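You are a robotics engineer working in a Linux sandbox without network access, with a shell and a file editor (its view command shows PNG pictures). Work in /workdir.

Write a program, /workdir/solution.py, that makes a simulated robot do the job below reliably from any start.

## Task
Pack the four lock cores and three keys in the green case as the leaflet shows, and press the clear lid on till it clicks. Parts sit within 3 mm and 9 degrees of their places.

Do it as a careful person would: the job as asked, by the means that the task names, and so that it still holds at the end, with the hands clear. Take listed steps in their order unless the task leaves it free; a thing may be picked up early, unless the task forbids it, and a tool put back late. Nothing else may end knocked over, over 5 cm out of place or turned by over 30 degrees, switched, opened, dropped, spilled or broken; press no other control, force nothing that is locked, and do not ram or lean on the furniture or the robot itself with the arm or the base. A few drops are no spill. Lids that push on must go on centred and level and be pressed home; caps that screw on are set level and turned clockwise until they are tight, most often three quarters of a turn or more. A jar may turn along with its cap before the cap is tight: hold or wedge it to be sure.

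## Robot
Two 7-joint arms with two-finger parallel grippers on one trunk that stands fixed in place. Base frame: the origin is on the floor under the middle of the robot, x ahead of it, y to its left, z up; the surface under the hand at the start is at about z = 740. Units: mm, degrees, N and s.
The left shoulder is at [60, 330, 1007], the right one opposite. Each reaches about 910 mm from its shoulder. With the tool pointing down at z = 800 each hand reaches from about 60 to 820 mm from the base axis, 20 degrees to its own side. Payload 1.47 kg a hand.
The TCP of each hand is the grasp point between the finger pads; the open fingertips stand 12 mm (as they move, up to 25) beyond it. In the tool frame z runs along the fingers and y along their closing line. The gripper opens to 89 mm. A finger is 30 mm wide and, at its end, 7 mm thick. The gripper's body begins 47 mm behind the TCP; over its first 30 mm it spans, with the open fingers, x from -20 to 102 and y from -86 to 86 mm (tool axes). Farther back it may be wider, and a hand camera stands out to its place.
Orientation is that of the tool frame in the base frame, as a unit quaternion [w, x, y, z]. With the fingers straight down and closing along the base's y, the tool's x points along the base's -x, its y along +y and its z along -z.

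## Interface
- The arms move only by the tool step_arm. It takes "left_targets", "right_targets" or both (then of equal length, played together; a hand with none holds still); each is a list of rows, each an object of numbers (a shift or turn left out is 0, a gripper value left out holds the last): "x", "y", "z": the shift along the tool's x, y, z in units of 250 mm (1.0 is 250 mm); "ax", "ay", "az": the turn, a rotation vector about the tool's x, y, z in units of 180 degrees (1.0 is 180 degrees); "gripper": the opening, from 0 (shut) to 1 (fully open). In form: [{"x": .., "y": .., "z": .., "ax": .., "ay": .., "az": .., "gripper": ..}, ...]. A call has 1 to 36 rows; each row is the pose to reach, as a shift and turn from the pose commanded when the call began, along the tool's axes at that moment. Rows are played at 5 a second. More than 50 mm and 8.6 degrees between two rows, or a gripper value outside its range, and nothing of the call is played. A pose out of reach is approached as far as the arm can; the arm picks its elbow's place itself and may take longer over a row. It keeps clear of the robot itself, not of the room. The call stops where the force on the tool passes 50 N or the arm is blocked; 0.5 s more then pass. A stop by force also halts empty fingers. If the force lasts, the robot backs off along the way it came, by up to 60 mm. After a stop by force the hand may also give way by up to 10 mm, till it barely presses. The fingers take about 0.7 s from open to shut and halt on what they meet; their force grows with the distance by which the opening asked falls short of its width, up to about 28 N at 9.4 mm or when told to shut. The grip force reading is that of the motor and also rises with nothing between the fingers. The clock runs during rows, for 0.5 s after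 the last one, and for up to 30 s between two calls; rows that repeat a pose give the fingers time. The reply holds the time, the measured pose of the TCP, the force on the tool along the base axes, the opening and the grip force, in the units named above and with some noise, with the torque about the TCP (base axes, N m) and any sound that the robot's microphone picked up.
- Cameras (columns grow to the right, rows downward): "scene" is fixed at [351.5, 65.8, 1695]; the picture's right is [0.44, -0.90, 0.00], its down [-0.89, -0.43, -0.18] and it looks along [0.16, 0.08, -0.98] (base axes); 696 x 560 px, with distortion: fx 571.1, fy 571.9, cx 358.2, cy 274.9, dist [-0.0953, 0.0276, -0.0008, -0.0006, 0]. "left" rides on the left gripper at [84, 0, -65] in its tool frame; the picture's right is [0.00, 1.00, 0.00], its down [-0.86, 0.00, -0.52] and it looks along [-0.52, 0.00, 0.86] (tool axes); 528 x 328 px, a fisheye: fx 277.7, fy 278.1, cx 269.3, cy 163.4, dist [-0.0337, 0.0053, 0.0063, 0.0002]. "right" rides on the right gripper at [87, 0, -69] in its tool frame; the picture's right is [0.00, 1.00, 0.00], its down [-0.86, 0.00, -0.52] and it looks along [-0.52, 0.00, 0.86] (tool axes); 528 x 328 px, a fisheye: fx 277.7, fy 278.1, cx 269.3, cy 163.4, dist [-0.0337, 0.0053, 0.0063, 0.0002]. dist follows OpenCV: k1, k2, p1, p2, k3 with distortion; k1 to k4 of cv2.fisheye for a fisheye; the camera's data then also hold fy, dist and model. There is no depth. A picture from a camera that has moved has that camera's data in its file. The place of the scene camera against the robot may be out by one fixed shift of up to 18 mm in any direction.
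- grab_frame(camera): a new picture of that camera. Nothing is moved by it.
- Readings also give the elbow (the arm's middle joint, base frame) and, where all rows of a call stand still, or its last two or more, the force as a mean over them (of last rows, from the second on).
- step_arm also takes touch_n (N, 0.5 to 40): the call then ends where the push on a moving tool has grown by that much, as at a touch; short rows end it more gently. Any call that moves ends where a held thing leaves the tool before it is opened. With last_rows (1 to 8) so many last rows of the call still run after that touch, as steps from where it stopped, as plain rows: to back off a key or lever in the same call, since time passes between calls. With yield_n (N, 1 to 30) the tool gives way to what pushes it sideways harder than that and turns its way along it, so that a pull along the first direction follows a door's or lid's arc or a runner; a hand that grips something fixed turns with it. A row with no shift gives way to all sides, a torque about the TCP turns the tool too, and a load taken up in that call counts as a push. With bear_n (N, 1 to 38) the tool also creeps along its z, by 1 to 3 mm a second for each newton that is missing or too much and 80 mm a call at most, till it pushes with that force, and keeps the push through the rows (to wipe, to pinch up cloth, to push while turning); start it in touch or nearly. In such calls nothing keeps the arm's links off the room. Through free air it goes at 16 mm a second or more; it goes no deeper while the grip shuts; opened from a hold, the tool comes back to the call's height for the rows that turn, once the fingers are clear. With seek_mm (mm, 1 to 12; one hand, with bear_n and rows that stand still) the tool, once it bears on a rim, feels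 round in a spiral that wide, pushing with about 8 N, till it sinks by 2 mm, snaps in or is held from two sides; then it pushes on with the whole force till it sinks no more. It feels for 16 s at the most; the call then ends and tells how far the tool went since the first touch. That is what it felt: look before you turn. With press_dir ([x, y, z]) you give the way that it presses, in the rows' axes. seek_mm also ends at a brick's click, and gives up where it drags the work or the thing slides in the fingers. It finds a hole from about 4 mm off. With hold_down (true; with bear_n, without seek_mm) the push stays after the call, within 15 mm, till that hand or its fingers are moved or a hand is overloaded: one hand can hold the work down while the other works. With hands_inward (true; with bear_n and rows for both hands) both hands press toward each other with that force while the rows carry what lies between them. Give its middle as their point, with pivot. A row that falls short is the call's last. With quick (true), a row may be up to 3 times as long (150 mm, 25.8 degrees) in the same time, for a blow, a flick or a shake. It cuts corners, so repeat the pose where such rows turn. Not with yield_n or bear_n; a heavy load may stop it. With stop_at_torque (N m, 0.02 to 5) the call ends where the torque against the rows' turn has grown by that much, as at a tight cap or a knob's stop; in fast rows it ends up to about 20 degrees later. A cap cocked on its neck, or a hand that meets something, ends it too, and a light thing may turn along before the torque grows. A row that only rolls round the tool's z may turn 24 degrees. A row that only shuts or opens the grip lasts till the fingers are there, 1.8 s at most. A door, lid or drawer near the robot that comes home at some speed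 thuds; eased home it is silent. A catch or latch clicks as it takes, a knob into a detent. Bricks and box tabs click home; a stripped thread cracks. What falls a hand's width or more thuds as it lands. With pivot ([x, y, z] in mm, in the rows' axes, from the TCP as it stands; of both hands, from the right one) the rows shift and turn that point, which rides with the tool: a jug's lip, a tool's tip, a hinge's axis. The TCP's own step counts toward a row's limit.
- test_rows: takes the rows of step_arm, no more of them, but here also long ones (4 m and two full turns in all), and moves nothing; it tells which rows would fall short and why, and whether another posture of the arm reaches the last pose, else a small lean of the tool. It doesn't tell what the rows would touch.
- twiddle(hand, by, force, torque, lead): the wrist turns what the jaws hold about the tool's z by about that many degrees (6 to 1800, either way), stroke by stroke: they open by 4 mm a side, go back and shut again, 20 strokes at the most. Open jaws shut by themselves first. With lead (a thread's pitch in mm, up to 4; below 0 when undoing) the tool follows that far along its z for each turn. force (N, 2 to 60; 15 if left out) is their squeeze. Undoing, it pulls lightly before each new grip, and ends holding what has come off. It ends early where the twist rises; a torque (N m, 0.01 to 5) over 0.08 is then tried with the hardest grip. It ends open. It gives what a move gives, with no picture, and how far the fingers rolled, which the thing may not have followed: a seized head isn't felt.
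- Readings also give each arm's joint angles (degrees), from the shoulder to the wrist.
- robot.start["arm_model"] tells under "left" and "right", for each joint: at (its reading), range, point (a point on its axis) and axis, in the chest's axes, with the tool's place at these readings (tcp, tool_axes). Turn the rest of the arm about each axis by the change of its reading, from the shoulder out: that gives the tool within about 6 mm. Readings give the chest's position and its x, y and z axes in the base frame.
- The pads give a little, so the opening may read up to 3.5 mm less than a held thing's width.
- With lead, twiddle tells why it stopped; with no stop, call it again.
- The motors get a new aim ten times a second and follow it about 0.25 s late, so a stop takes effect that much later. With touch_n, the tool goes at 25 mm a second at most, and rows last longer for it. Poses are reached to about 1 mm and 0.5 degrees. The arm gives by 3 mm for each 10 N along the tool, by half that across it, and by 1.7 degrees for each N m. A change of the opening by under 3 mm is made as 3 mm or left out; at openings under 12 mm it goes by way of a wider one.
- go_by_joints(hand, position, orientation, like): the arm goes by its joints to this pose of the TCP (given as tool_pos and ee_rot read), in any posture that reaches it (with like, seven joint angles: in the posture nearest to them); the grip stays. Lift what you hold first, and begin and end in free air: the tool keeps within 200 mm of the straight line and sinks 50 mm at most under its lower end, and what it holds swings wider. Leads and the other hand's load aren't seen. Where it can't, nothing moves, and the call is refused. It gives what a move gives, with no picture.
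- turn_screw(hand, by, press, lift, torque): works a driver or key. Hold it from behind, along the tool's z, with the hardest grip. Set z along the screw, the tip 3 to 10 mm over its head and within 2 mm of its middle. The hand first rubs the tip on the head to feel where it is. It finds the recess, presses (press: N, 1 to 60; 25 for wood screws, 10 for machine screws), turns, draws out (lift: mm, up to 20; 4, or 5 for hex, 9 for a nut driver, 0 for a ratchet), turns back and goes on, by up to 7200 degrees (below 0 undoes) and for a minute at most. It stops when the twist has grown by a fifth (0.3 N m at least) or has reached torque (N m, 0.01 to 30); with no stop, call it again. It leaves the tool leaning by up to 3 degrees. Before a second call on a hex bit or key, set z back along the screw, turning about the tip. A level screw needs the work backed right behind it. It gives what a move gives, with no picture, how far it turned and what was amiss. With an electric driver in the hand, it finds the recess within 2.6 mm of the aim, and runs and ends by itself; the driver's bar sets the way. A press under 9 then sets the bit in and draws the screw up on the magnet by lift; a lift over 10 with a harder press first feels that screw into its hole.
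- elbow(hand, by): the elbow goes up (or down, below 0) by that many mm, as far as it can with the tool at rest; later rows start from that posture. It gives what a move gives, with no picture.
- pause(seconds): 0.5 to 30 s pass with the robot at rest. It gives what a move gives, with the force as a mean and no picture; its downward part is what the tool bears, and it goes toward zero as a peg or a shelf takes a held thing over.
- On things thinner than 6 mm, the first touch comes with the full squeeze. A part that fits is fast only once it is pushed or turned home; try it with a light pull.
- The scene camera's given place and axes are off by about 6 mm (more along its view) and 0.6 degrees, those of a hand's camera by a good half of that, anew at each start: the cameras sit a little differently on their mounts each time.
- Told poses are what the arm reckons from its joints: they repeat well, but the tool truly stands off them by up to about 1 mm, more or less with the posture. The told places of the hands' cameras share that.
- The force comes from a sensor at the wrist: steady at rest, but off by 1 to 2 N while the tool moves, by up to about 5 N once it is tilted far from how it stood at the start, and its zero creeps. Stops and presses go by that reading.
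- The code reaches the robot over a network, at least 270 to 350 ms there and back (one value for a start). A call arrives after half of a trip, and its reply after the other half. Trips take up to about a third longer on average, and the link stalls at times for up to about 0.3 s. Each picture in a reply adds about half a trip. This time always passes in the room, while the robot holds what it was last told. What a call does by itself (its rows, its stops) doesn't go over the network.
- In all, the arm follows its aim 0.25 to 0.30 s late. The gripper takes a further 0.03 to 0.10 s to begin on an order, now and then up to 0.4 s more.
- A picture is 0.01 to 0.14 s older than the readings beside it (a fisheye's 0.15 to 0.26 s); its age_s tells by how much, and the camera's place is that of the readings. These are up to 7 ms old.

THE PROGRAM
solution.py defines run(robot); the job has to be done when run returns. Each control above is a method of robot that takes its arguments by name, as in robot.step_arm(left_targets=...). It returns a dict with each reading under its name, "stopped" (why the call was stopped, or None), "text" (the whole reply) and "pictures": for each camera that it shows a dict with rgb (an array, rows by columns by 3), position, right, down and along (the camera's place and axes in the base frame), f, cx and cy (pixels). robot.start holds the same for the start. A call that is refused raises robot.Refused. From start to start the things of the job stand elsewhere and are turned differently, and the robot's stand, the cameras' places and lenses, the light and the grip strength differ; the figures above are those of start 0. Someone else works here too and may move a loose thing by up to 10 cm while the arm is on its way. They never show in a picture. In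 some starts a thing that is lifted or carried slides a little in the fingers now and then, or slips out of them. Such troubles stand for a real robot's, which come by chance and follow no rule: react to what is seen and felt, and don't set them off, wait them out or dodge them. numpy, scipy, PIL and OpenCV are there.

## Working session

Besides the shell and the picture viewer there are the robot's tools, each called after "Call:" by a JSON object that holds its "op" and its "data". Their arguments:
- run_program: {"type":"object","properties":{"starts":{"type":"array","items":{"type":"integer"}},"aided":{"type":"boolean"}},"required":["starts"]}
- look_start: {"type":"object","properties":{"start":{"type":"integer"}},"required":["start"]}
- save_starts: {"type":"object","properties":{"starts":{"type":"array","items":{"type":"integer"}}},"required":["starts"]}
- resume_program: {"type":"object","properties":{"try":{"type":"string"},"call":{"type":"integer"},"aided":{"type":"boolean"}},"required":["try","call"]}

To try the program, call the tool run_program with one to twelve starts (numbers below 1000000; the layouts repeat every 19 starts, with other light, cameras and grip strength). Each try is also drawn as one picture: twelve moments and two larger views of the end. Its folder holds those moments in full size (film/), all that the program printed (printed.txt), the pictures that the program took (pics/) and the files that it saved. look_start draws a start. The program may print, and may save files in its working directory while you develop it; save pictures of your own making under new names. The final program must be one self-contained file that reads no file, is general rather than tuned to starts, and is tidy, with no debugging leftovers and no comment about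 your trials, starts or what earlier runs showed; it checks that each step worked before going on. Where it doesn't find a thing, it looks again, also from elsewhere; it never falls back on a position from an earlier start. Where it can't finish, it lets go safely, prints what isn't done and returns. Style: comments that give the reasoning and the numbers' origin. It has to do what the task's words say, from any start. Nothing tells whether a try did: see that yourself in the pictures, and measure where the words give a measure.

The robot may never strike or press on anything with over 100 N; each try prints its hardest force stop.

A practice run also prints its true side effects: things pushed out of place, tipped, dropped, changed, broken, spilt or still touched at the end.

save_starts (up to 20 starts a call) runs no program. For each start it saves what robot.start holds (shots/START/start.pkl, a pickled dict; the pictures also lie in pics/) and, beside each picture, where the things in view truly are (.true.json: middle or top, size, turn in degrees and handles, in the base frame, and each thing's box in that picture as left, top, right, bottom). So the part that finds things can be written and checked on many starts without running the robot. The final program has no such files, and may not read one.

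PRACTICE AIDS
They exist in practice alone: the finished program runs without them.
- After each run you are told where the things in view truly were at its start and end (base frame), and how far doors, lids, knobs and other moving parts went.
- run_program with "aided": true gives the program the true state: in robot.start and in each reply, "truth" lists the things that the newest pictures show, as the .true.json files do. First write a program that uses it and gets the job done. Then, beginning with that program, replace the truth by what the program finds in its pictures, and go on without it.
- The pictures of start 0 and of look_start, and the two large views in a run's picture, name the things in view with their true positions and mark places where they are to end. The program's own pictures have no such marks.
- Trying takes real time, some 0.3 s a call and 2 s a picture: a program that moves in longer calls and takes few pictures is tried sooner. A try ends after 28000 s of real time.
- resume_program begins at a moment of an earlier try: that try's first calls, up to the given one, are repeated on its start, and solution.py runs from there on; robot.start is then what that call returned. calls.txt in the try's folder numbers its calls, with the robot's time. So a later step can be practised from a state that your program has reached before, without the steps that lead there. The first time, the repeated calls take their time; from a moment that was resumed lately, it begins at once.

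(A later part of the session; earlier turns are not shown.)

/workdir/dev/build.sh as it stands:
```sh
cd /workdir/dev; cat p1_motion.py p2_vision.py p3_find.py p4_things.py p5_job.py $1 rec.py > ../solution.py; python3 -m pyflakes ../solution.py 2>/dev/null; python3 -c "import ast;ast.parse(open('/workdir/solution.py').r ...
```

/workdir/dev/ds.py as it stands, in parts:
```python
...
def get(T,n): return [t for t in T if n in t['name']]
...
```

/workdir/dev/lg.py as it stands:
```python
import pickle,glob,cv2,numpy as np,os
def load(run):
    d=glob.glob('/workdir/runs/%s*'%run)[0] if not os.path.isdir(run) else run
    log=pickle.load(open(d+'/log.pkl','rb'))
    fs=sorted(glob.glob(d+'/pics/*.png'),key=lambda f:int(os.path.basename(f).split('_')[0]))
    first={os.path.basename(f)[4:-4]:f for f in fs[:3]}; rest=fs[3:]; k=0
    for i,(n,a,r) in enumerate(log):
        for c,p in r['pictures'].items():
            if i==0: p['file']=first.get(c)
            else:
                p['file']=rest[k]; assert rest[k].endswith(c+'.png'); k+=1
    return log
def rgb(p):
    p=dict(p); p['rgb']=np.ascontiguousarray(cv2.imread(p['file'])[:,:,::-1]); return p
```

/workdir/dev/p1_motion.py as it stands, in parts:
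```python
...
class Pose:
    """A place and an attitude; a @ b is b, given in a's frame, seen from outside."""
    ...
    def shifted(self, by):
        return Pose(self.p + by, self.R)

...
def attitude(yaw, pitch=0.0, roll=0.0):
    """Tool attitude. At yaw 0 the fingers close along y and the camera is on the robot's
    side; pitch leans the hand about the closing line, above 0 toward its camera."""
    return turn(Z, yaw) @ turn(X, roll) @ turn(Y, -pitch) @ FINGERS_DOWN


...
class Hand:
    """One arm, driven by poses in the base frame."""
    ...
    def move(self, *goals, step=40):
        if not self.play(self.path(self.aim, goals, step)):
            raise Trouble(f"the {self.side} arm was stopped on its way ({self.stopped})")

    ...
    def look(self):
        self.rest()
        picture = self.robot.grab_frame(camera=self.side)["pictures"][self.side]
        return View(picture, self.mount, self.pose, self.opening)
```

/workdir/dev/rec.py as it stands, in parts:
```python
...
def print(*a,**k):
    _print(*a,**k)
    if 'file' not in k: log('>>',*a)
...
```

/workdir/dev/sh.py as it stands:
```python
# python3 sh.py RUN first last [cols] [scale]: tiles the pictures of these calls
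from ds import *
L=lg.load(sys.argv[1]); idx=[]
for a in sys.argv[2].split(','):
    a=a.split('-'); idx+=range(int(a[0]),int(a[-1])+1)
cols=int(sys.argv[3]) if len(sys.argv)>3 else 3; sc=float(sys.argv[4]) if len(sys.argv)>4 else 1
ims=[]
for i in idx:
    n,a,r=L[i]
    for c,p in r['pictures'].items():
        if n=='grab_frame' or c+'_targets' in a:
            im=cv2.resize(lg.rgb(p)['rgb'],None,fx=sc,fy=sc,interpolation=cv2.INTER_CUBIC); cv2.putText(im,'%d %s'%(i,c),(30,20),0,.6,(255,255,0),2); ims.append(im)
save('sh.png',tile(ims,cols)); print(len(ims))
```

Call:
{"op": "run_program", "data": {"starts": [76,81,82,85], "aided": true}}

```text
start 76: the program ran to its end; ended at 616 s after 376 calls; force stops 0; side effects: none; picture: runs/016_start76/film.png
truly, at the start (base frame, mm): matched core middle [477.0, 283.0, 762.0], turned 47.0 degrees; matched core middle [467.0, 228.0, 762.0], turned 121.0 degrees; matched core middle [551.0, 319.0, 747.0], turned -3.0 degrees; matched core middle [483.0, 90.0, 762.0], turned -57.0 degrees; black-headed key middle [514.0, -40.0, 773.0], turned -90.0 degrees; black-headed key middle [514.0, -95.0, 773.0], turned -90.0 degrees; fitting key middle [574.0, -67.0, 773.0], turned -90.0 degrees; case lid middle [643.0, 25.0, 772.0], turned -89.0 degrees; core case middle [540.0, 70.0, 762.0], turned -90.0 degrees; core set kit board middle [590.0, 70.0, 751.0], turned -90.0 degrees
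truly, at the end (base frame, mm): matched core middle [528.0, 113.0, 774.0], turned 42.0 degrees; matched core middle [528.0, 84.0, 774.0], turned 102.0 degrees; matched core middle [412.0, 111.0, 747.0], turned 42.0 degrees; matched core middle [528.0, 56.0, 774.0], turned -56.0 degrees; black-headed key middle [514.0, -40.0, 773.0], turned -90.0 degrees; black-headed key middle [514.0, -95.0, 773.0], turned -90.0 degrees; fitting key middle [574.0, -67.0, 773.0], turned -90.0 degrees; case lid middle [643.0, 25.0, 772.0], turned -89.0 degrees; folded green t-shirt middle [624.0, -444.0, 769.0], turned -89.0 degrees; folded green t-shirt middle [641.0, -439.0, 749.0], turned -91.0 degrees; green crew t-shirt middle [594.0, 609.0, 797.0], its own corners (two of the hem, then the upper outer ends) [[503.0, 645.0, 746.0], [542.0, 615.0, 745.0], [487.0, 520.0, 754.0], [505.0, 580.0, 745.0]], the middle of its top edge [632.0, 604.0, 841.0], 11% lying open; shirt basket middle [590.0, 610.0, 762.0], turned 90.0 degrees; core case middle [540.0, 70.0, 762.0], turned -90.0 degrees; core set kit board middle [590.0, 70.0, 751.0], turned -90.0 degrees
the left arm was stopped on its way (stopped in row 11 (left hand): the held thing left the tool; the commanded pose is now the measured one); trying again
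the lock core slipped out of the fingers; trying again
Stopped: the right arm was stopped on its way (stopped in row 1 (right hand): the held thing left the tool; the commanded pose is now the measured one). Not done: lock core, black key, black key, brass key, lid.

start 81: the program ran to its end; ended at 680 s after 469 calls; force stops 0; side effects: none; picture: runs/016_start81/film.png
truly, at the start (base frame, mm): matched core middle [622.0, 155.0, 762.0], turned -34.0 degrees; matched core middle [615.0, -85.0, 762.0], turned -122.0 degrees; matched core middle [651.0, 240.0, 753.0], turned -142.0 degrees; matched core middle [619.0, 115.0, 762.0], turned 117.0 degrees; black-headed key middle [664.0, -140.0, 773.0], turned -90.0 degrees; black-headed key middle [664.0, -195.0, 773.0], turned -90.0 degrees; fitting key middle [724.0, -167.0, 773.0], turned -90.0 degrees; case lid middle [824.0, 117.0, 772.0], turned 73.0 degrees; core case middle [690.0, -30.0, 762.0], turned -90.0 degrees; core set kit board middle [740.0, -30.0, 751.0], turned -90.0 degrees
truly, at the end (base frame, mm): matched core middle [679.0, -15.0, 774.0], turned -56.0 degrees; matched core middle [679.0, -71.0, 774.0], turned -123.0 degrees; matched core middle [678.0, 13.0, 774.0], turned -155.0 degrees; matched core middle [678.0, -43.0, 774.0], turned 168.0 degrees; black-headed key middle [705.0, 9.0, 779.0], turned -90.0 degrees; black-headed key middle [707.0, -29.0, 779.0], turned -90.0 degrees; fitting key middle [705.0, -67.0, 779.0], turned -91.0 degrees; case lid middle [691.0, -29.0, 785.0], turned 90.0 degrees; green crew t-shirt middle [744.0, 509.0, 797.0], its own corners (two of the hem, then the upper outer ends) [[652.0, 545.0, 746.0], [691.0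, 515.0, 745.0], [636.0, 420.0, 754.0], [655.0, 480.0, 745.0]], the middle of its top edge [782.0, 504.0, 841.0], 11% lying open; shirt basket middle [740.0, 510.0, 762.0], turned 90.0 degrees; folded green t-shirt middle [774.0, -544.0, 769.0], turned -89.0 degrees; folded green t-shirt middle [791.0, -539.0, 749.0], turned -91.0 degrees
the black key seems to have been moved; trying again
the black key seems to have been moved; trying again
the black key seems to have been moved; trying again
The cores and keys are packed and the lid has clicked.

start 82: the program ran to its end; ended at 932 s after 581 calls; force stops 0; side effects: none; picture: runs/016_start82/film.png
truly, at the start (base frame, mm): matched core middle [447.0, -32.0, 753.0], turned -33.0 degrees; matched core middle [652.0, 311.0, 753.0], turned 23.0 degrees; matched core middle [452.0, 91.0, 747.0], turned -161.0 degrees; matched core middle [463.0, 199.0, 762.0], turned -162.0 degrees; black-headed key middle [514.0, -90.0, 773.0], turned -90.0 degrees; black-headed key middle [514.0, -145.0, 773.0], turned -90.0 degrees; fitting key middle [574.0, -117.0, 773.0], turned -90.0 degrees; case lid middle [649.0, -66.0, 772.0], turned -117.0 degrees; core case middle [540.0, 20.0, 762.0], turned -90.0 degrees; core set kit board middle [590.0, 20.0, 751.0], turned -90.0 degrees
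truly, at the end (base frame, mm): matched core middle [528.0, 7.0, 774.0], turned -34.0 degrees; matched core middle [528.0, 63.0, 774.0], turned -41.0 degrees; matched core middle [527.0, -21.0, 774.0], turned -102.0 degrees; matched core middle [528.0, 35.0, 774.0], turned -174.0 degrees; black-headed key middle [554.0, 59.0, 779.0], turned -90.0 degrees; black-headed key middle [554.0, 21.0, 779.0], turned -90.0 degrees; fitting key middle [554.0, -16.0, 779.0], turned -91.0 degrees; case lid middle [540.0, 21.0, 785.0], turned -90.0 degrees; green crew t-shirt middle [594.0, 559.0, 797.0], its own corners (two of the hem, then the upper outer ends) [[502.0, 595.0, 746.0], [541.0, 565.0, 745.0], [486.0, 470.0, 754.0], [505.0, 530.0, 745.0]], the middle of its top edge [632.0, 554.0, 841.0], 11% lying open; folded green t-shirt middle [624.0, -494.0, 769.0], turned -89.0 degrees; folded green t-shirt middle [641.0, -489.0, 749.0], turned -91.0 degrees; shirt basket middle [590.0, 560.0, 762.0], turned 90.0 degrees
the left arm was stopped on its way (stopped in row 7 (left hand): the held thing left the tool; the commanded pose is now the measured one); trying again
The cores and keys are packed and the lid has clicked.

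start 85: the program ran to its end; ended at 600 s after 392 calls; force stops 0; side effects: none; picture: runs/016_start85/film.png
truly, at the start (base frame, mm): matched core middle [574.0, 129.0, 753.0], turned 172.0 degrees; matched core middle [642.0, -223.0, 762.0], turned 87.0 degrees; matched core middle [561.0, -5.0, 762.0], turned 15.0 degrees; matched core middle [606.0, 181.0, 753.0], turned 145.0 degrees; black-headed key middle [614.0, -240.0, 773.0], turned -90.0 degrees; black-headed key middle [614.0, -295.0, 773.0], turned -90.0 degrees; fitting key middle [674.0, -267.0, 773.0], turned -90.0 degrees; case lid middle [779.0, -106.0, 772.0], turned -108.0 degrees; core case middle [640.0, -130.0, 762.0], turned -90.0 degrees; core set kit board middle [690.0, -130.0, 751.0], turned -90.0 degrees
truly, at the end (base frame, mm): matched core middle [629.0, -117.0, 774.0], turned 156.0 degrees; matched core middle [628.0, -173.0, 774.0], turned 146.0 degrees; matched core middle [629.0, -144.0, 774.0], turned -1.0 degrees; matched core middle [629.0, -88.0, 774.0], turned 130.0 degrees; black-headed key middle [655.0, -92.0, 779.0], turned -90.0 degrees; black-headed key middle [655.0, -130.0, 779.0], turned -90.0 degrees; fitting key middle [655.0, -168.0, 779.0], turned -90.0 degrees; case lid middle [641.0, -130.0, 785.0], turned -90.0 degrees; green crew t-shirt middle [694.0, 409.0, 797.0], its own corners (two of the hem, then the upper outer ends) [[602.0, 445.0, 746.0], [641.0, 415.0, 745.0], [587.0, 320.0, 754.0], [605.0, 380.0, 745.0]], the middle of its top edge [732.0, 404.0, 841.0], 11% lying open; shirt basket middle [690.0, 410.0, 762.0], turned 90.0 degrees; folded green t-shirt middle [724.0, -644.0, 769.0], turned -89.0 degrees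; folded green t-shirt middle [741.0, -639.0, 749.0], turned -91.0 degrees; core case middle [641.0, -130.0, 762.0], turned -90.0 degrees; core set kit board middle [690.0, -130.0, 751.0], turned -90.0 degrees
The cores and keys are packed and the lid has clicked.
```

```bash
cd /workdir/runs; grep -v " press " 016_start76/log.txt | cut -c1-190 | tail -42; echo; grep -B3 -A1 -e "seems" 016_start81/log.txt | cut -c1-170; grep -B6 -A22 "left the tool" 016_start82/log.txt | cut -c1-190 | head -50
```

```text
[107|191] poke 0 0 False -0.7 of 11.0 [-0.1  0.3 -0.3] [-0.1 -0.2 11.7]
[110|195] poke 2 0 False -1.7 of 11.0 [ 0.   0.  -0.2] [-0.4 -0.3 12.7]
[113|200] poke -2 0 True 11.3 of 11.0 [ 0.1  0.3 -0.2] [ 0.5  0.8 -0.3]
[120|210] felt -0.5 [0.  0.  0.5] (31, 0, 0)
[122|212] plan lock core left hold 0  final True cost 3.2 pick (-75, 0, 0) place (-90, 0, 0) goal [-12.1  13.9  16. ]
[131|234] measured lock core 2 1.14  [466.9 228.4 763.2] moved 1.7 tilt 0 0
[132|234] plan lock core left hold 0  final True cost 3.2 pick (-74, 0, 0) place (-90, 0, 0) goal [-12.1  13.9  16. ]
[139|250] gripped 16.7 22.7 [0.1 0.2 0. ] off [ 0.1 -0.5 -0.1]
[144|256] case [-0.2  0.9 -0. ] 0.12 0.96
[147|261] above [ 0.  -0.2 -0. ]
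[149|266] poke 0 0 True 11.3 of 11.0 [ 0.2  0.1 -0.2] [-0.3  0.1 -0.3]
[156|276] felt 0.1 [0.  0.  0.1] (-89, 10, 10)
[158|278] plan lock core left hold 0  final True cost 1.7 pick (165, 0, 0) place (90, 0, 0) goal [-11.9 -14.1  16. ]
[167|295] measured lock core 2 1.0  [482.7  90.6 762. ] moved 1.5 tilt 0 0
[168|295] plan lock core left hold 0  final True cost 1.3 pick (-90, 0, 0) place (-90, 0, 0) goal [-11.9 -14.1  16. ]
[175|310] gripped 16.5 23.1 [-0.1  0.   0.1] off [-0.4  0.  -0.2]
[180|315] case [-0.5  0.6 -0.5] 0.13 0.96
[183|321] above [-0.4  0.2 -0. ]
[185|325] poke 0 0 True 11.1 of 11.0 [-0.1  0.  -0.2] [-0.1  0.2 -0.1]
[192|336] felt 0.3 [-0.1 -0.3  0.1] (-89, 10, 10)
[194|337] plan lock core left hold 0 low final False cost 16.0 pick (-89, 12, 12) place (-135, 72, -72) goal [-149.7  -41.2   -9. ]
[211|362] measured lock core 4 1.08  [550.9 318.8 747.7] moved 0.9 tilt 84 91
[212|362] plan lock core left hold 0 low final False cost 16.0 pick (-89, 12, 12) place (-135, 72, -72) goal [-149.7  -41.2   -9. ]
[220|377] ground [ 0.1  0.2 -0.3] [ 0.  -0.3  0. ]
[223|381] gripped 16.5 22.8 [ 0.4 -0.2  0.4] off [0.2 0.3 0.3]
[226|386] ** step_arm stopped in row 11 (left hand): the held thing left the tool; the commanded pose is now the measured one None
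[226|386] >> the left arm was stopped on its way (stopped in row 11 (left hand): the held thing left the tool; the commanded pose is now the measured one); trying again
[246|414] hunt lock core 70 4 [((0.45), [464, 79, 756]), ((0.45), [465, 59, 756]), ((0.04), [409, 43, 747]), ((0.03), [389, 143, 747])]
[246|414] hunt lock core 135 4 [((0.58), [522, -38, 789]), ((0.53), [537, -49, 756]), ((0.47), [511, 181, 769]), ((0.47), [528, -51, 776])]
[265|446] measured lock core 4 0.37 LOST [521.6 -38.3 788.5] moved 0.0 tilt 84 162
[281|474] measured lock core 4 0.41 LOST [537.2 -49.4 756.3] moved 0.0 tilt 84 -28
[317|512] hunt lock core None 8 [((0.81), [383, 257, 747]), ((0.53), [468, 60, 762]), ((0.5), [468, 79, 762])]
[334|543] measured lock core 4 0.99  [382.5 256.4 747.1] moved 0.5 tilt 84 138
[337|551] plan lock core right hold 0 low final False cost 16.7 pick (-42, 12, 12) place (-75, 72, -72) goal [-151.   118.8   -9. ]
[355|579] measured lock core 4 1.02  [382.4 256.3 747.4] moved 0.3 tilt 84 138
[356|579] plan lock core right hold 0 low final False cost 13.8 pick (-42, 12, 12) place (-75, 72, -72) goal [-151.   118.8   -9. ]
[364|596] ground [ 0.1  0.6 -0.8] [ 0.  -0.2  0.5]
[367|600] gripped 16.7 23.1 [0.3 0.3 0.3] off [0.4 0.5 0.8]
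[370|605] >> the lock core slipped out of the fingers; trying again
[372|607] ** step_arm stopped in row 1 (right hand): the held thing left the tool; the commanded pose is now the measured one None
[372|607] >> Stopped: the right arm was stopped on its way (stopped in row 1 (right hand): the held thing left the tool; the commanded pose is now the measured one). Not done: lock core, bla
[376|615] real 600 cpu 98

[225|342] plan black key right hold 1  final True cost 5.7 pick (180, 18, -18) place (180, 15, -15) goal [15.3 37.9 27. ]
[234|355] measured black key 2 0.63  [ 663.2 -140.   773.2] moved 1.1 tilt 3 180
[235|355] plan black key right hold 1  final True cost 5.7 pick (180, 18, -18) place (180, 15, -15) goal [15.3 37.9 27. ]
[239|359] >> the black key seems to have been moved; trying again
[241|361] plan black key right hold 0  final True cost 6.7 pick (90, 18, 18) place (90, 18, 18) goal [15.3 37.9 31. ]
[250|372] measured black key 2 0.59  [ 663.4 -139.8  773.2] moved 0.3 tilt 3 180
[251|372] plan black key right hold 1  final True cost 6.9 pick (180, 18, -18) place (180, 15, -15) goal [15.3 37.9 27. ]
[256|380] >> the black key seems to have been moved; trying again
[258|382] plan black key right hold 1  final True cost 6.9 pick (180, 12, -12) place (180, 9, -9) goal [15.3 37.9 27. ]
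--
[294|433] plan black key right hold 1  final True cost 5.7 pick (180, 12, -12) place (180, 9, -9) goal [15.  -0.1 35. ]
[305|447] measured black key 2 0.73  [ 663.3 -195.4  773.1] moved 1.7 tilt 3 180
[306|447] plan black key right hold 1  final True cost 5.7 pick (180, 12, -12) place (180, 9, -9) goal [15.  -0.1 35. ]
[310|451] >> the black key seems to have been moved; trying again
[312|453] plan black key right hold 1  final True cost 6.7 pick (180, 18, -18) place (180, 15, -15) goal [15.  -0.1 35. ]
[77|102] stock lock core 0.96 [464. 199. 762.] True
[77|102] stock lock core 0.93 [653. 311. 754.] True
[78|102] plan lock core left hold 0  final True cost 1.3 pick (60, 0, 0) place (30, 0, 0) goal [-12.1  42.   16. ]
[87|143] measured lock core 2 0.87  [652.8 311.2 754.6] moved 1.1 tilt 0 0
[88|143] plan lock core left hold 0  final True cost 1.3 pick (165, 0, 0) place (135, 0, 0) goal [-12.1  42.   16. ]
[95|157] gripped 16.7 28.7 [ 0.2 -0.3  0.5] off [ 0.2  0.3 -0.1]
[98|161] ** step_arm stopped in row 7 (left hand): the held thing left the tool; the commanded pose is now the measured one None
[98|161] >> the left arm was stopped on its way (stopped in row 7 (left hand): the held thing left the tool; the commanded pose is now the measured one); trying again
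[116|184] hunt lock core 70 4 [((0.68), [602, 123, 756]), ((0.54), [529, 62, 787]), ((0.53), [529, 6, 787]), ((0.52), [529, 34, 787])]
[133|209] measured lock core 4 0.87  [601.5 123.2 756.8] moved 0.6 tilt 84 -164
[134|209] plan lock core left hold 2  final False cost 17.2 pick (106, 0, 0) place (60, 0, 0) goal [-161.4 -113.5  -27.3]
[143|226] gripped 27.2 28.3 [ 0.3 -0.2  0.3] off [-0.1  0.  -0.1]
[148|236] set down [ 0.  -0.4  0.5] [0.5 0.  0.4] 27.2
[151|239] plan lock core left hold 0  final False cost 15.1 pick (150, 65, -65) place (165, 19, 19) goal [-150.2  119.7   -9. ]
[168|268] measured lock core 4 1.04  [ 391.2 -100.   747.3] moved 0.5 tilt 84 150
[169|268] plan lock core left hold 0  final False cost 15.1 pick (150, 65, -65) place (165, 19, 19) goal [-150.2  119.7   -9. ]
[178|285] gripped 16.7 27.8 [-0.5 -2.2  1.6] off [ 0.3 -0.2 -0. ]
[183|296] set down [ 0.1 -0.5 -0.1] [ 0.9  0.  -0.5] 16.7
[189|307] plan lock core right hold 0  final True cost 2.3 pick (105, 0, 0) place (90, 0, 0) goal [-12.1  42.   16. ]
[199|328] measured lock core 2 1.0  [389.2 138.4 753. ] moved 2.0 tilt 0 0
[200|328] plan lock core right hold 0  final True cost 1.3 pick (-105, 0, 0) place (-120, 0, 0) goal [-12.1  42.   16. ]
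[207|346] gripped 16.4 27.9 [-0.6 -0.3  0.6] off [-0.   0.2  0.2]
[212|351] case [0.2 0.2 0.2] 0.1 0.92
[215|357] above [-0.2 -0.1 -0. ]
[217|361] poke 0 0 True 11.3 of 11.0 [-0.6 -0.3  0.4] [ 0.3 -0.6 -0.3]
[224|371] felt -1.1 [-0.4 -0.3  0.7] (-120, 0, 0)
[226|373] plan lock core right hold 0  final True cost 1.4 pick (-75, 0, 0) place (-90, 0, 0) goal [-12.  14.  16.]
[235|388] measured lock core 2 1.14  [462.2 198.4 762.3] moved 2.4 tilt 0 0
[236|388] plan lock core right hold 0  final True cost 1.3 pick (-75, 0, 0) place (-90, 0, 0) goal [-12.  14.  16.]
[243|400] gripped 16.7 28.1 [-0.5 -0.4  0.7] off [ 0.7 -0.1  0. ]
```

```bash
cd /workdir/dev; python3 sh.py 016_start76 223-226,367-371 4 0.7; cp ../v/sh.png ../v/b.png; python3 sh.py 016_start81 239,256,310 4 0.7; python3 -c "
import cv2,numpy as np
a,b=cv2.imread('/workdir/v/b.png'),cv2.imread('/workdir/v/sh.png'); cv2.imwrite('/workdir/v/a.png',np.vstack([a,b]))"; sed -n 218,228p ../runs/016_start76/calls.txt | cut -c1-150; python3 - <<'E'
import lg
L=lg.load('016_start76')
for i in list(range(219,227))+list(range(363,373)):
    n,a,r=L[i]; s='left' if i<300 else 'right'; print(i,n,len(a.get(s+'_targets',[])),r.get(s+'_tool_pos'),r.get(s+'_gripper_width'),r.get(s+'_finger_force'),r.get('heard'))
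E
```

```text
3
218 372.0 s grab_frame
219 374.7 s step_arm
220 377.1 s step_arm
221 378.2 s step_arm
222 379.6 s pause
223 381.0 s step_arm
224 382.7 s step_arm
225 383.1 s test_rows
226 386.1 s step_arm
227 387.6 s pause
228 389.3 s step_arm
219 step_arm 8 [550.9, 330.4, 771.2] 29.9 0.0 None
220 step_arm 9 [550.8, 330.2, 768.0] 29.9 0.1 None
221 step_arm 1 [551.0, 330.2, 768.0] 29.9 0.0 None
222 pause 0 [551.0, 330.2, 768.0] 29.9 0.1 None
223 step_arm 1 [551.1, 330.2, 768.2] 16.5 22.8 None
224 step_arm 4 [550.2, 330.5, 854.2] 16.5 23.3 None
225 test_rows 4 None None None None
226 step_arm 15 [406.9, 69.4, 853.4] 0.0 18.5 None
363 step_arm 8 [370.5, 267.4, 771.2] 29.7 0.1 None
364 step_arm 9 [370.3, 267.9, 767.5] 29.7 0.2 None
365 step_arm 1 [370.4, 267.9, 767.5] 29.7 0.0 None
366 pause 0 [370.4, 267.9, 767.5] 29.7 0.1 None
367 step_arm 1 [370.4, 268.0, 767.8] 16.7 23.1 None
368 step_arm 4 [370.0, 267.5, 854.2] 16.7 22.5 None
369 test_rows 3 None None None None
370 step_arm 14 [393.4, 171.7, 798.0] 6.4 2.7 None
371 pause 0 [393.1, 171.3, 797.7] 0.0 18.3 None
372 step_arm 3 [393.1, 171.3, 797.7] 0.0 18.7 NoneTraceback (most recent call last):
  File "/workdir/dev/sh.py", line 13, in <module>
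    save('sh.png',tile(ims,cols)); print(len(ims))
                  ~~~~^^^^^^^^^^
  File "/workdir/dev/ds.py", line 24, in tile
    h=max(i.shape[0] for i in ims); w=max(i.shape[1] for i in ims)
ValueError: max() iterable argument is empty
Traceback (most recent call last):
  File "<string>", line 3, in <module>
    a,b=cv2.imread('/workdir/v/b.png'),cv2.imread('/workdir/v/sh.png'); cv2.imwrite('/workdir/v/a.png',np.vstack([a,b]))
                                                                                                       ~~~~~~~~~^^^^^^^
ValueError: all the input array dimensions except for the concatenation axis must match exactly, but along dimension 1, the array at index 0 has size 1584 and the array at index 1 has size 1480
```

View /workdir/v/a.png

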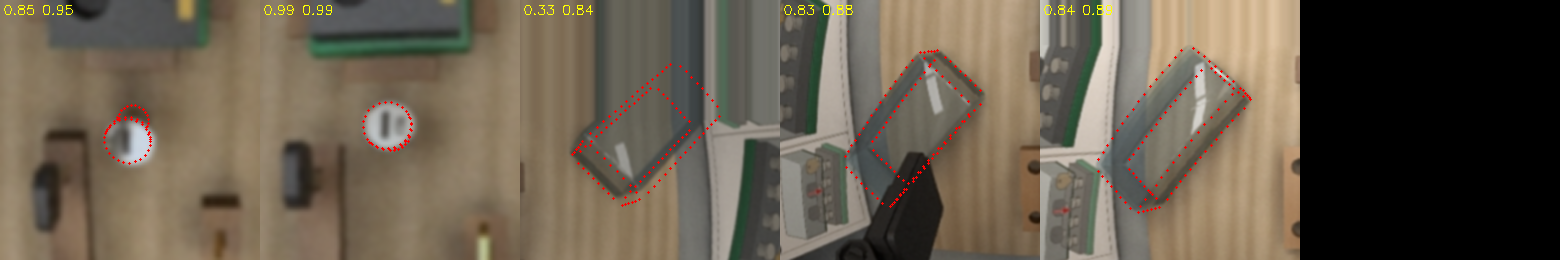

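```bash
cd /workdir/dev; grep -h "final False" ../runs/01[345]*/log.txt | cut -c1-110 | sort -u -k8 | head; cat > x1.py <<'E'


def run(robot):
    h=Hand(robot,'left'); h.look(); h.move(h.aim.shifted(86*Z),step=25); h.look()
    for p in (0,-15,-30,-45,-60,-72):
        h.move(Pose(h.aim.p,attitude(-89,p))); h.look(); print(p,h.opening,h.squeeze)
    for k in range(3):
        h.move(h.aim.shifted(-100*X)); h.move(h.aim.shifted(100*X)); h.look(); print(h.opening)
E
sh build.sh x1.py
```

```text
[368|549] plan lid left final False cost 6.7 pick (73, 28, 0) place (90, 0, 0) goal [-145.8  199.4   11. ]
[428|626] plan lid left final False cost 6.8 pick (73, 28, 0) place (90, 0, 0) goal [-145.8  199.4   11. ]
[488|705] plan lid left final False cost 6.9 pick (73, 28, 0) place (90, 0, 0) goal [-145.8  199.4   11. ]
[546|779] plan lid left final False cost 7.0 pick (74, 28, 0) place (90, 0, 0) goal [-145.8  199.4   11. ]
[357|536] plan lid left final False cost 7.6 pick (70, 28, 0) place (90, 0, 0) goal [-145.8  199.4   11. ]
[417|613] plan lid left final False cost 7.7 pick (75, 28, 0) place (90, 0, 0) goal [-145.8  199.4   11. ]
[477|691] plan lid left final False cost 7.8 pick (70, 28, 0) place (90, 0, 0) goal [-145.8  199.4   11. ]
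[535|767] plan lid left final False cost 7.9 pick (70, 28, 0) place (90, 0, 0) goal [-145.8  199.4   11. ]
[239|326] plan lock core left final False cost 11.9 pick (-90, 0, 0) place (-165, 0, 0) goal [-132.4   42.2  -
[229|330] plan lock core left final False cost 13.7 pick (-103, 18, 18) place (-90, 66, -66) goal [-145.7  199
```

Call:
{"op": "resume_program", "data": {"try": "016_start76", "call": 223, "aided": true}}

```text
start 76: the program crashed; ended at 410 s after 25 calls; force stops 0; side effects: none; picture: runs/017_start76/film.png
truly, at the start (base frame, mm): matched core middle [477.0, 283.0, 762.0], turned 47.0 degrees; matched core middle [467.0, 228.0, 762.0], turned 121.0 degrees; matched core middle [551.0, 319.0, 747.0], turned -3.0 degrees; matched core middle [483.0, 90.0, 762.0], turned -57.0 degrees; black-headed key middle [514.0, -40.0, 773.0], turned -90.0 degrees; black-headed key middle [514.0, -95.0, 773.0], turned -90.0 degrees; fitting key middle [574.0, -67.0, 773.0], turned -90.0 degrees; case lid middle [643.0, 25.0, 772.0], turned -89.0 degrees; core case middle [540.0, 70.0, 762.0], turned -90.0 degrees; core set kit board middle [590.0, 70.0, 751.0], turned -90.0 degrees
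truly, at the end (base frame, mm): matched core middle [528.0, 84.0, 774.0], turned 102.0 degrees; matched core middle [513.0, 269.0, 762.0], turned -136.0 degrees; matched core middle [528.0, 56.0, 774.0], turned -56.0 degrees; black-headed key middle [514.0, -40.0, 773.0], turned -90.0 degrees; black-headed key middle [514.0, -95.0, 773.0], turned -90.0 degrees; fitting key middle [574.0, -67.0, 773.0], turned -90.0 degrees; case lid middle [643.0, 25.0, 772.0], turned -89.0 degrees; folded green t-shirt middle [624.0, -444.0, 769.0], turned -89.0 degrees; folded green t-shirt middle [641.0, -439.0, 749.0], turned -91.0 degrees; core case middle [540.0, 70.0, 762.0], turned -90.0 degrees; core set kit board middle [590.0, 70.0, 751.0], turned -90.0 degrees; green crew t-shirt middle [594.0, 609.0, 797.0], its own corners (two of the hem, then the upper outer ends) [[503.0, 645.0, 746.0], [542.0, 615.0, 745.0], [487.0, 520.0, 754.0], [505.0, 580.0, 745.0]], the middle of its top edge [632.0, 604.0, 841.0], 11% lying open; shirt basket middle [590.0, 610.0, 762.0], turned 90.0 degrees; core set leaflet middle [848.0, 103.0, 873.0], turned -89.0 degrees
0 16.5 22.5
-15 16.5 22.9
-30 16.5 22.9
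-45 16.5 22.9
-60 16.5 22.9
-72 16.5 23.1
Traceback (most recent call last):
  File "solution.py", line 1665, in run
    try: _run(r)
         ~~~~^^^
  File "solution.py", line 1634, in run
    h.move(h.aim.shifted(-100*X)); h.move(h.aim.shifted(100*X)); h.look(); print(h.opening)
                                   ~~~~~~^^^^^^^^^^^^^^^^^^^^^^
  File "solution.py", line 230, in move
    raise Trouble(f"the {self.side} arm was stopped on its way ({self.stopped})")
<run_path>.Trouble: the left arm was stopped on its way (stopped in row 3 (left hand): the held thing left the tool; the commanded pose is now the measured one)
```

```bash
cd /workdir/dev && ls && cat build.sh && wc -l p*.py rec.py && cat p1_motion.py
```

```text
ba0.py
base.py
build.sh
cache_013_start40.pkl
cache_013_start42.pkl
cache_013_start43.pkl
cache_013_start44.pkl
cache_014_start38.pkl
cache_014_start40.pkl
cache_014_start41.pkl
cache_014_start42.pkl
cache_014_start43.pkl
cache_014_start46.pkl
cache_014_start47.pkl
cache_014_start48.pkl
cache_014_start49.pkl
cache_014_start50.pkl
cache_014_start51.pkl
cache_015_start58.pkl
cache_015_start60.pkl
cache_015_start66.pkl
cache_015_start67.pkl
cache_015_start68.pkl
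cache_015_start69.pkl
cache_015_start71.pkl
cache_015_start72.pkl
cache_015_start74.pkl
cache_015_start75.pkl
cam.py
collect.py
collect2.py
drops.py
ds.py
e1.py
e2.py
e3.py
e4.py
fix.pkl
ins.py
lg.py
m0.npy
o1.txt
o2.txt
old
p1_motion.py
p2_vision.py
p3_find.py
p4_things.py
p5_job.py
poses0.pkl
poses1.pkl
rec.py
rp.py
sh.py
sheet.py
t_1.py
t_10.py
t_11.py
t_12.py
t_13.py
t_14.py
t_15.py
t_16.py
t_17.py
t_18.py
t_19.py
t_2.py
t_3.py
t_4.py
t_5.py
t_6.py
t_7.py
t_8.py
t_9.py
t_b.py
t_c.py
t_c2.py
t_cal.py
t_cal2.py
t_d.py
t_d2.py
t_d3.py
t_f.py
t_f2.py
t_g.py
t_h.py
t_k.py
t_l.py
t_ly.py
t_m.py
t_p.py
t_s.py
t_s2.py
t_s3.py
t_v.py
x1.py
cd /workdir/dev; cat p1_motion.py p2_vision.py p3_find.py p4_things.py p5_job.py $1 rec.py > ../solution.py; python3 -m pyflakes ../solution.py 2>/dev/null; python3 -c "import ast;ast.parse(open('/workdir/solution.py').read())"
  264 p1_motion.py
  306 p2_vision.py
   87 p3_find.py
  408 p4_things.py
  561 p5_job.py
   33 rec.py
 1659 total
"""Pack four lock cores and three keys in the green case and press its lid on."""
import functools
import itertools
from collections import namedtuple

import cv2
import numpy as np
from scipy.optimize import least_squares
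from scipy.spatial.transform import Rotation

X, Y, Z = np.eye(3)


class Trouble(Exception):
    """A step did not work; the text says which."""


# ---------------------------------------------------------------- geometry

def turn(axis, degrees):
    return cv2.Rodrigues(np.radians(degrees) * np.asarray(axis, float))[0]


def unit(v):
    v = np.asarray(v, float)
    return v / np.maximum(np.linalg.norm(v, axis=-1, keepdims=True), 1e-9)


def wrap(degrees, period=360):
    return (degrees + period / 2) % period - period / 2


def heading(v):
    return np.degrees(np.arctan2(v[1], v[0]))


def spoke(degrees):
    return np.array([np.cos(np.radians(degrees)), np.sin(np.radians(degrees)), 0])


def corners(low, high):
    return np.array(list(itertools.product(*zip(low, high))), float)


class Pose:
    """A place and an attitude; a @ b is b, given in a's frame, seen from outside."""

    def __init__(self, p=(0, 0, 0), R=np.eye(3)):
        self.p, self.R = np.array(p, float), np.array(R, float)

    def __matmul__(self, other):
        return Pose(self.p + self.R @ other.p, self.R @ other.R)

    def __call__(self, points):
        return np.asarray(points, float) @ self.R.T + self.p

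    def inverse(self):
        return Pose(-self.R.T @ self.p, self.R.T)

    def shifted(self, by):
        return Pose(self.p + by, self.R)

    def toward(self, other, share):
        twist = Rotation.from_matrix(self.R.T @ other.R).as_rotvec()
        return Pose(self.p + share * (other.p - self.p),
                    self.R @ Rotation.from_rotvec(share * twist).as_matrix())

    def gap(self, other):
        """Distance (mm) and angle (degrees) to another pose."""
        return (np.linalg.norm(other.p - self.p),
                np.degrees(Rotation.from_matrix(self.R.T @ other.R).magnitude()))

    @property
    def yaw(self):
        return heading(self.R[:, 0])


def level(p, yaw=0.0):
    return Pose(p, turn(Z, yaw))


FINGERS_DOWN = np.diag([-1.0, 1.0, -1.0])


def attitude(yaw, pitch=0.0, roll=0.0):
    """Tool attitude. At yaw 0 the fingers close along y and the camera is on the robot's
    side; pitch leans the hand about the closing line, above 0 toward its camera."""
    return turn(Z, yaw) @ turn(X, roll) @ turn(Y, -pitch) @ FINGERS_DOWN


def split(R):
    """An attitude as a yaw (degrees) and then a lean (a level rotation vector)."""
    axis = np.cross(-Z, R[:, 2])
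    lean = unit(axis) * np.arctan2(np.linalg.norm(axis), -R[2, 2])
    return heading((Rotation.from_rotvec(-lean).as_matrix() @ R @ FINGERS_DOWN)[:, 0]), lean


# ---------------------------------------------------------------- the arms

FULL_OPENING = 88.8
CAMERA = (85, 0, -67)  # a hand's camera in the tool frame, near enough for planning
REACH = 628  # shoulder to wrist joint; the arm is straight at 649 and is driven to about 638
WRIST_BACK, WRIST_ASIDE = 247, 76  # the wrist joint from the TCP, from the arm model
WRIST_GAP = 25  # the last joint ends about where the camera faces the shoulder: stay this far off


def fingertip(opening):
    """How far the fingertips stand beyond the TCP (they swing on links; found by touch)."""
    return np.interp(opening, [0, 17, 25, 40, 62, 75, 89], [24.8, 25.3, 25.2, 24.3, 20.8, 17.5, 12.3])


def gripper_boxes(opening):
    """The gripper as boxes (low, high) in the tool frame: the body, the camera, the wrist, and
    each finger's end, shank and links (from the data sheet and the hand's own pictures)."""
    tip, half = fingertip(opening), opening / 2
    boxes = [((-20, -52, -150), (38, 52, -50)), ((66, -18, -100), (104, 18, -47)), ((-45, -45, -260), (45, 45, -120))]
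    for near, far, high, low in ((0, 7, 0, 19), (0, 14, 18, 43), (-3, 24, 40, 58), (-3, 46 - half / 10, 56, 100)):
        for side in (-1, 1):
            y0, y1 = sorted((side * (half + near), side * (half + far)))
            boxes.append(((-15, y0, tip - low), (15, y1, tip - high)))
    return boxes


def skin(low, high, spacing):
    """Points all over the surface of a box."""
    axes = [np.linspace(a, b, int(np.ceil((b - a) / spacing)) + 1) for a, b in zip(low, high)]
    points = np.stack(np.meshgrid(*axes), -1).reshape(-1, 3)
    return points[(np.isclose(points, low) | np.isclose(points, high)).any(1)]


@functools.lru_cache(maxsize=None)
def gripper_skin(opening):
    """Closest together on the fingers, which go between things."""
    return np.vstack([skin(*box, spacing) for box, spacing in
                      zip(gripper_boxes(opening), (18, 13, 45, 4, 4, 8, 8, 15, 15, 22, 22))])


# What is learnt of a hand's camera at each start: the error of its told place, and its colour cast.
Mount = namedtuple("Mount", "fix cast")


class Hand:
    """One arm, driven by poses in the base frame."""

    def __init__(self, robot, side):
        self.robot, self.side = robot, side
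        self.sign = 1 if side == "left" else -1
        chest = Pose(robot.start["chest position"], np.array(robot.start["chest axes"]).T)
        self.shoulder = chest(robot.start["arm_model"][side]["point"][0])
        self.heard = ""
        self.read(robot.start)
        self.aim = self.pose
        self.settled = False
        self.mount = Mount(Pose(), np.ones(3))
        self.case = None  # the case's pose as this arm reckons it

    def read(self, reply):
        w, x, y, z = reply[self.side + "_ee_rot"]
        self.pose = Pose(reply[self.side + "_tool_pos"], Rotation.from_quat([x, y, z, w]).as_matrix())
        self.opening = reply[self.side + "_gripper_width"]
        self.squeeze = reply[self.side + "_finger_force"]
        self.force = np.array(reply[self.side + "_force"], float)
        self.joints = reply[self.side + "_joint angles"]
        self.stopped = reply["stopped"]
        self.heard += str(reply.get("heard", ""))

    def stretch(self, pose):
        """Distance from the shoulder to the wrist joint, with that joint on the near side."""
        wrist = pose.p - WRIST_BACK * pose.R[:, 2] - self.shoulder
        along = wrist @ pose.R[:, 2]
        return np.hypot(along, np.linalg.norm(wrist - along * pose.R[:, 2]) - WRIST_ASIDE)

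    def winding(self, pose):
        """The last joint's angle, 0 to 360 from one of its ends to the other."""
        return (split(pose.R)[0] - heading(pose.p - self.shoulder)) % 360

    def reaches(self, pose):
        return self.stretch(pose) < REACH and WRIST_GAP < self.winding(pose) < 360 - WRIST_GAP

    def route(self, start, goal, step, swing):
        """Poses from start to goal, turning the way round that the last joint allows."""
        (yaw0, lean0), (yaw1, lean1) = split(start.R), split(goal.R)
        spin = wrap(yaw1 - yaw0)
        spin += 360 * round((self.winding(goal) - self.winding(start) - spin) / 360)
        angle = np.hypot(spin, np.degrees(np.linalg.norm(lean1 - lean0)))
        count = max(1, int(np.ceil(max(start.gap(goal)[0] / step, angle / swing))))
        return [Pose(start.p + t * (goal.p - start.p),
                     Rotation.from_rotvec(lean0 + t * (lean1 - lean0)).as_matrix() @ attitude(yaw0 + t * spin))
                for t in np.arange(1, count + 1) / count]

    def rows(self, poses, opening=None):
        rows, twist = [], np.zeros(3)
        for pose in poses:
            step = self.aim.inverse() @ pose
            short = Rotation.from_matrix(step.R).as_rotvec() / np.pi
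            # Past half a turn, the rotation vector has to keep growing, not flip over.
            twist = min((short, short - 2 * unit(short)), key=lambda v: np.linalg.norm(v - twist))
            values = np.r_[step.p / 250, twist]
            rows.append(dict(zip(("x", "y", "z", "ax", "ay", "az"), map(float, values))))
            if opening is not None:
                rows[-1]["gripper"] = float(np.clip(opening / FULL_OPENING, 0, 1))
        return rows

    def play(self, poses, opening=None, tolerance=5, **options):
        """Runs through the poses; tells whether the arm got to the last one unstopped."""
        self.settled = False
        for first in range(0, len(poses), 36):
            part = poses[first:first + 36]
            self.read(self.robot.step_arm(**{self.side + "_targets": self.rows(part, opening)}, **options))
            distance, angle = self.pose.gap(part[-1])
            if self.stopped or distance > tolerance or angle > 3:
                self.aim = self.pose
                return False
            self.aim = part[-1]
        return True

    def path(self, start, goals, step=40, swing=7.5):
        poses = [start]
        for goal in goals:
            poses += self.route(poses[-1], goal, step, swing)
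        return poses[1:]

    def can_follow(self, goals):
        """Asks the robot, which also knows its joints' ends, its trunk and the other arm."""
        rows = self.rows(self.path(self.aim, goals, 400, 45)[:36])
        return "fall short" not in self.robot.test_rows(**{self.side + "_targets": rows})["text"]

    def move(self, *goals, step=40):
        if not self.play(self.path(self.aim, goals, step)):
            raise Trouble(f"the {self.side} arm was stopped on its way ({self.stopped})")

    def feel(self, goal, force, step):
        """Goes straight to the goal unless it touches something; tells whether it got there."""
        return self.play(self.path(self.aim, [goal], step), touch_n=force)

    def rest(self):
        """Lets the arm settle. The joints move in steps worth half a millimetre, so the
        record of the commanded pose is drawn only part of the way to each reading."""
        if not self.settled:
            self.read(self.robot.pause(seconds=0.5))
            self.aim = self.aim.toward(self.pose, 1.0 if self.aim.gap(self.pose)[0] > 1.5 else 0.3)
            self.settled = True

    def set_opening(self, opening):
        self.play([self.aim], opening)

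    def reset_posture(self, pose):
        """Goes to the pose by the joints, into the plain posture with the elbow up."""
        x, y, z, w = Rotation.from_matrix(pose.R).as_quat()
        like = [-self.sign * heading(pose.p - self.shoulder), 15, 0, 95, 0, 70,
                self.sign * (self.winding(pose) - 180)]
        self.read(self.robot.go_by_joints(hand=self.side, position=pose.p.tolist(),
                                          orientation=[w, x, y, z], like=[float(a) for a in like]))
        self.aim, self.settled = self.pose, False

    def raise_elbow(self):
        """The elbow drifts sideways over many turns of the hand, which costs reach."""
        if abs(self.joints[2]) > 35:
            self.read(self.robot.elbow(hand=self.side, by=150))

    def look(self):
        self.rest()
        picture = self.robot.grab_frame(camera=self.side)["pictures"][self.side]
        return View(picture, self.mount, self.pose, self.opening)
```

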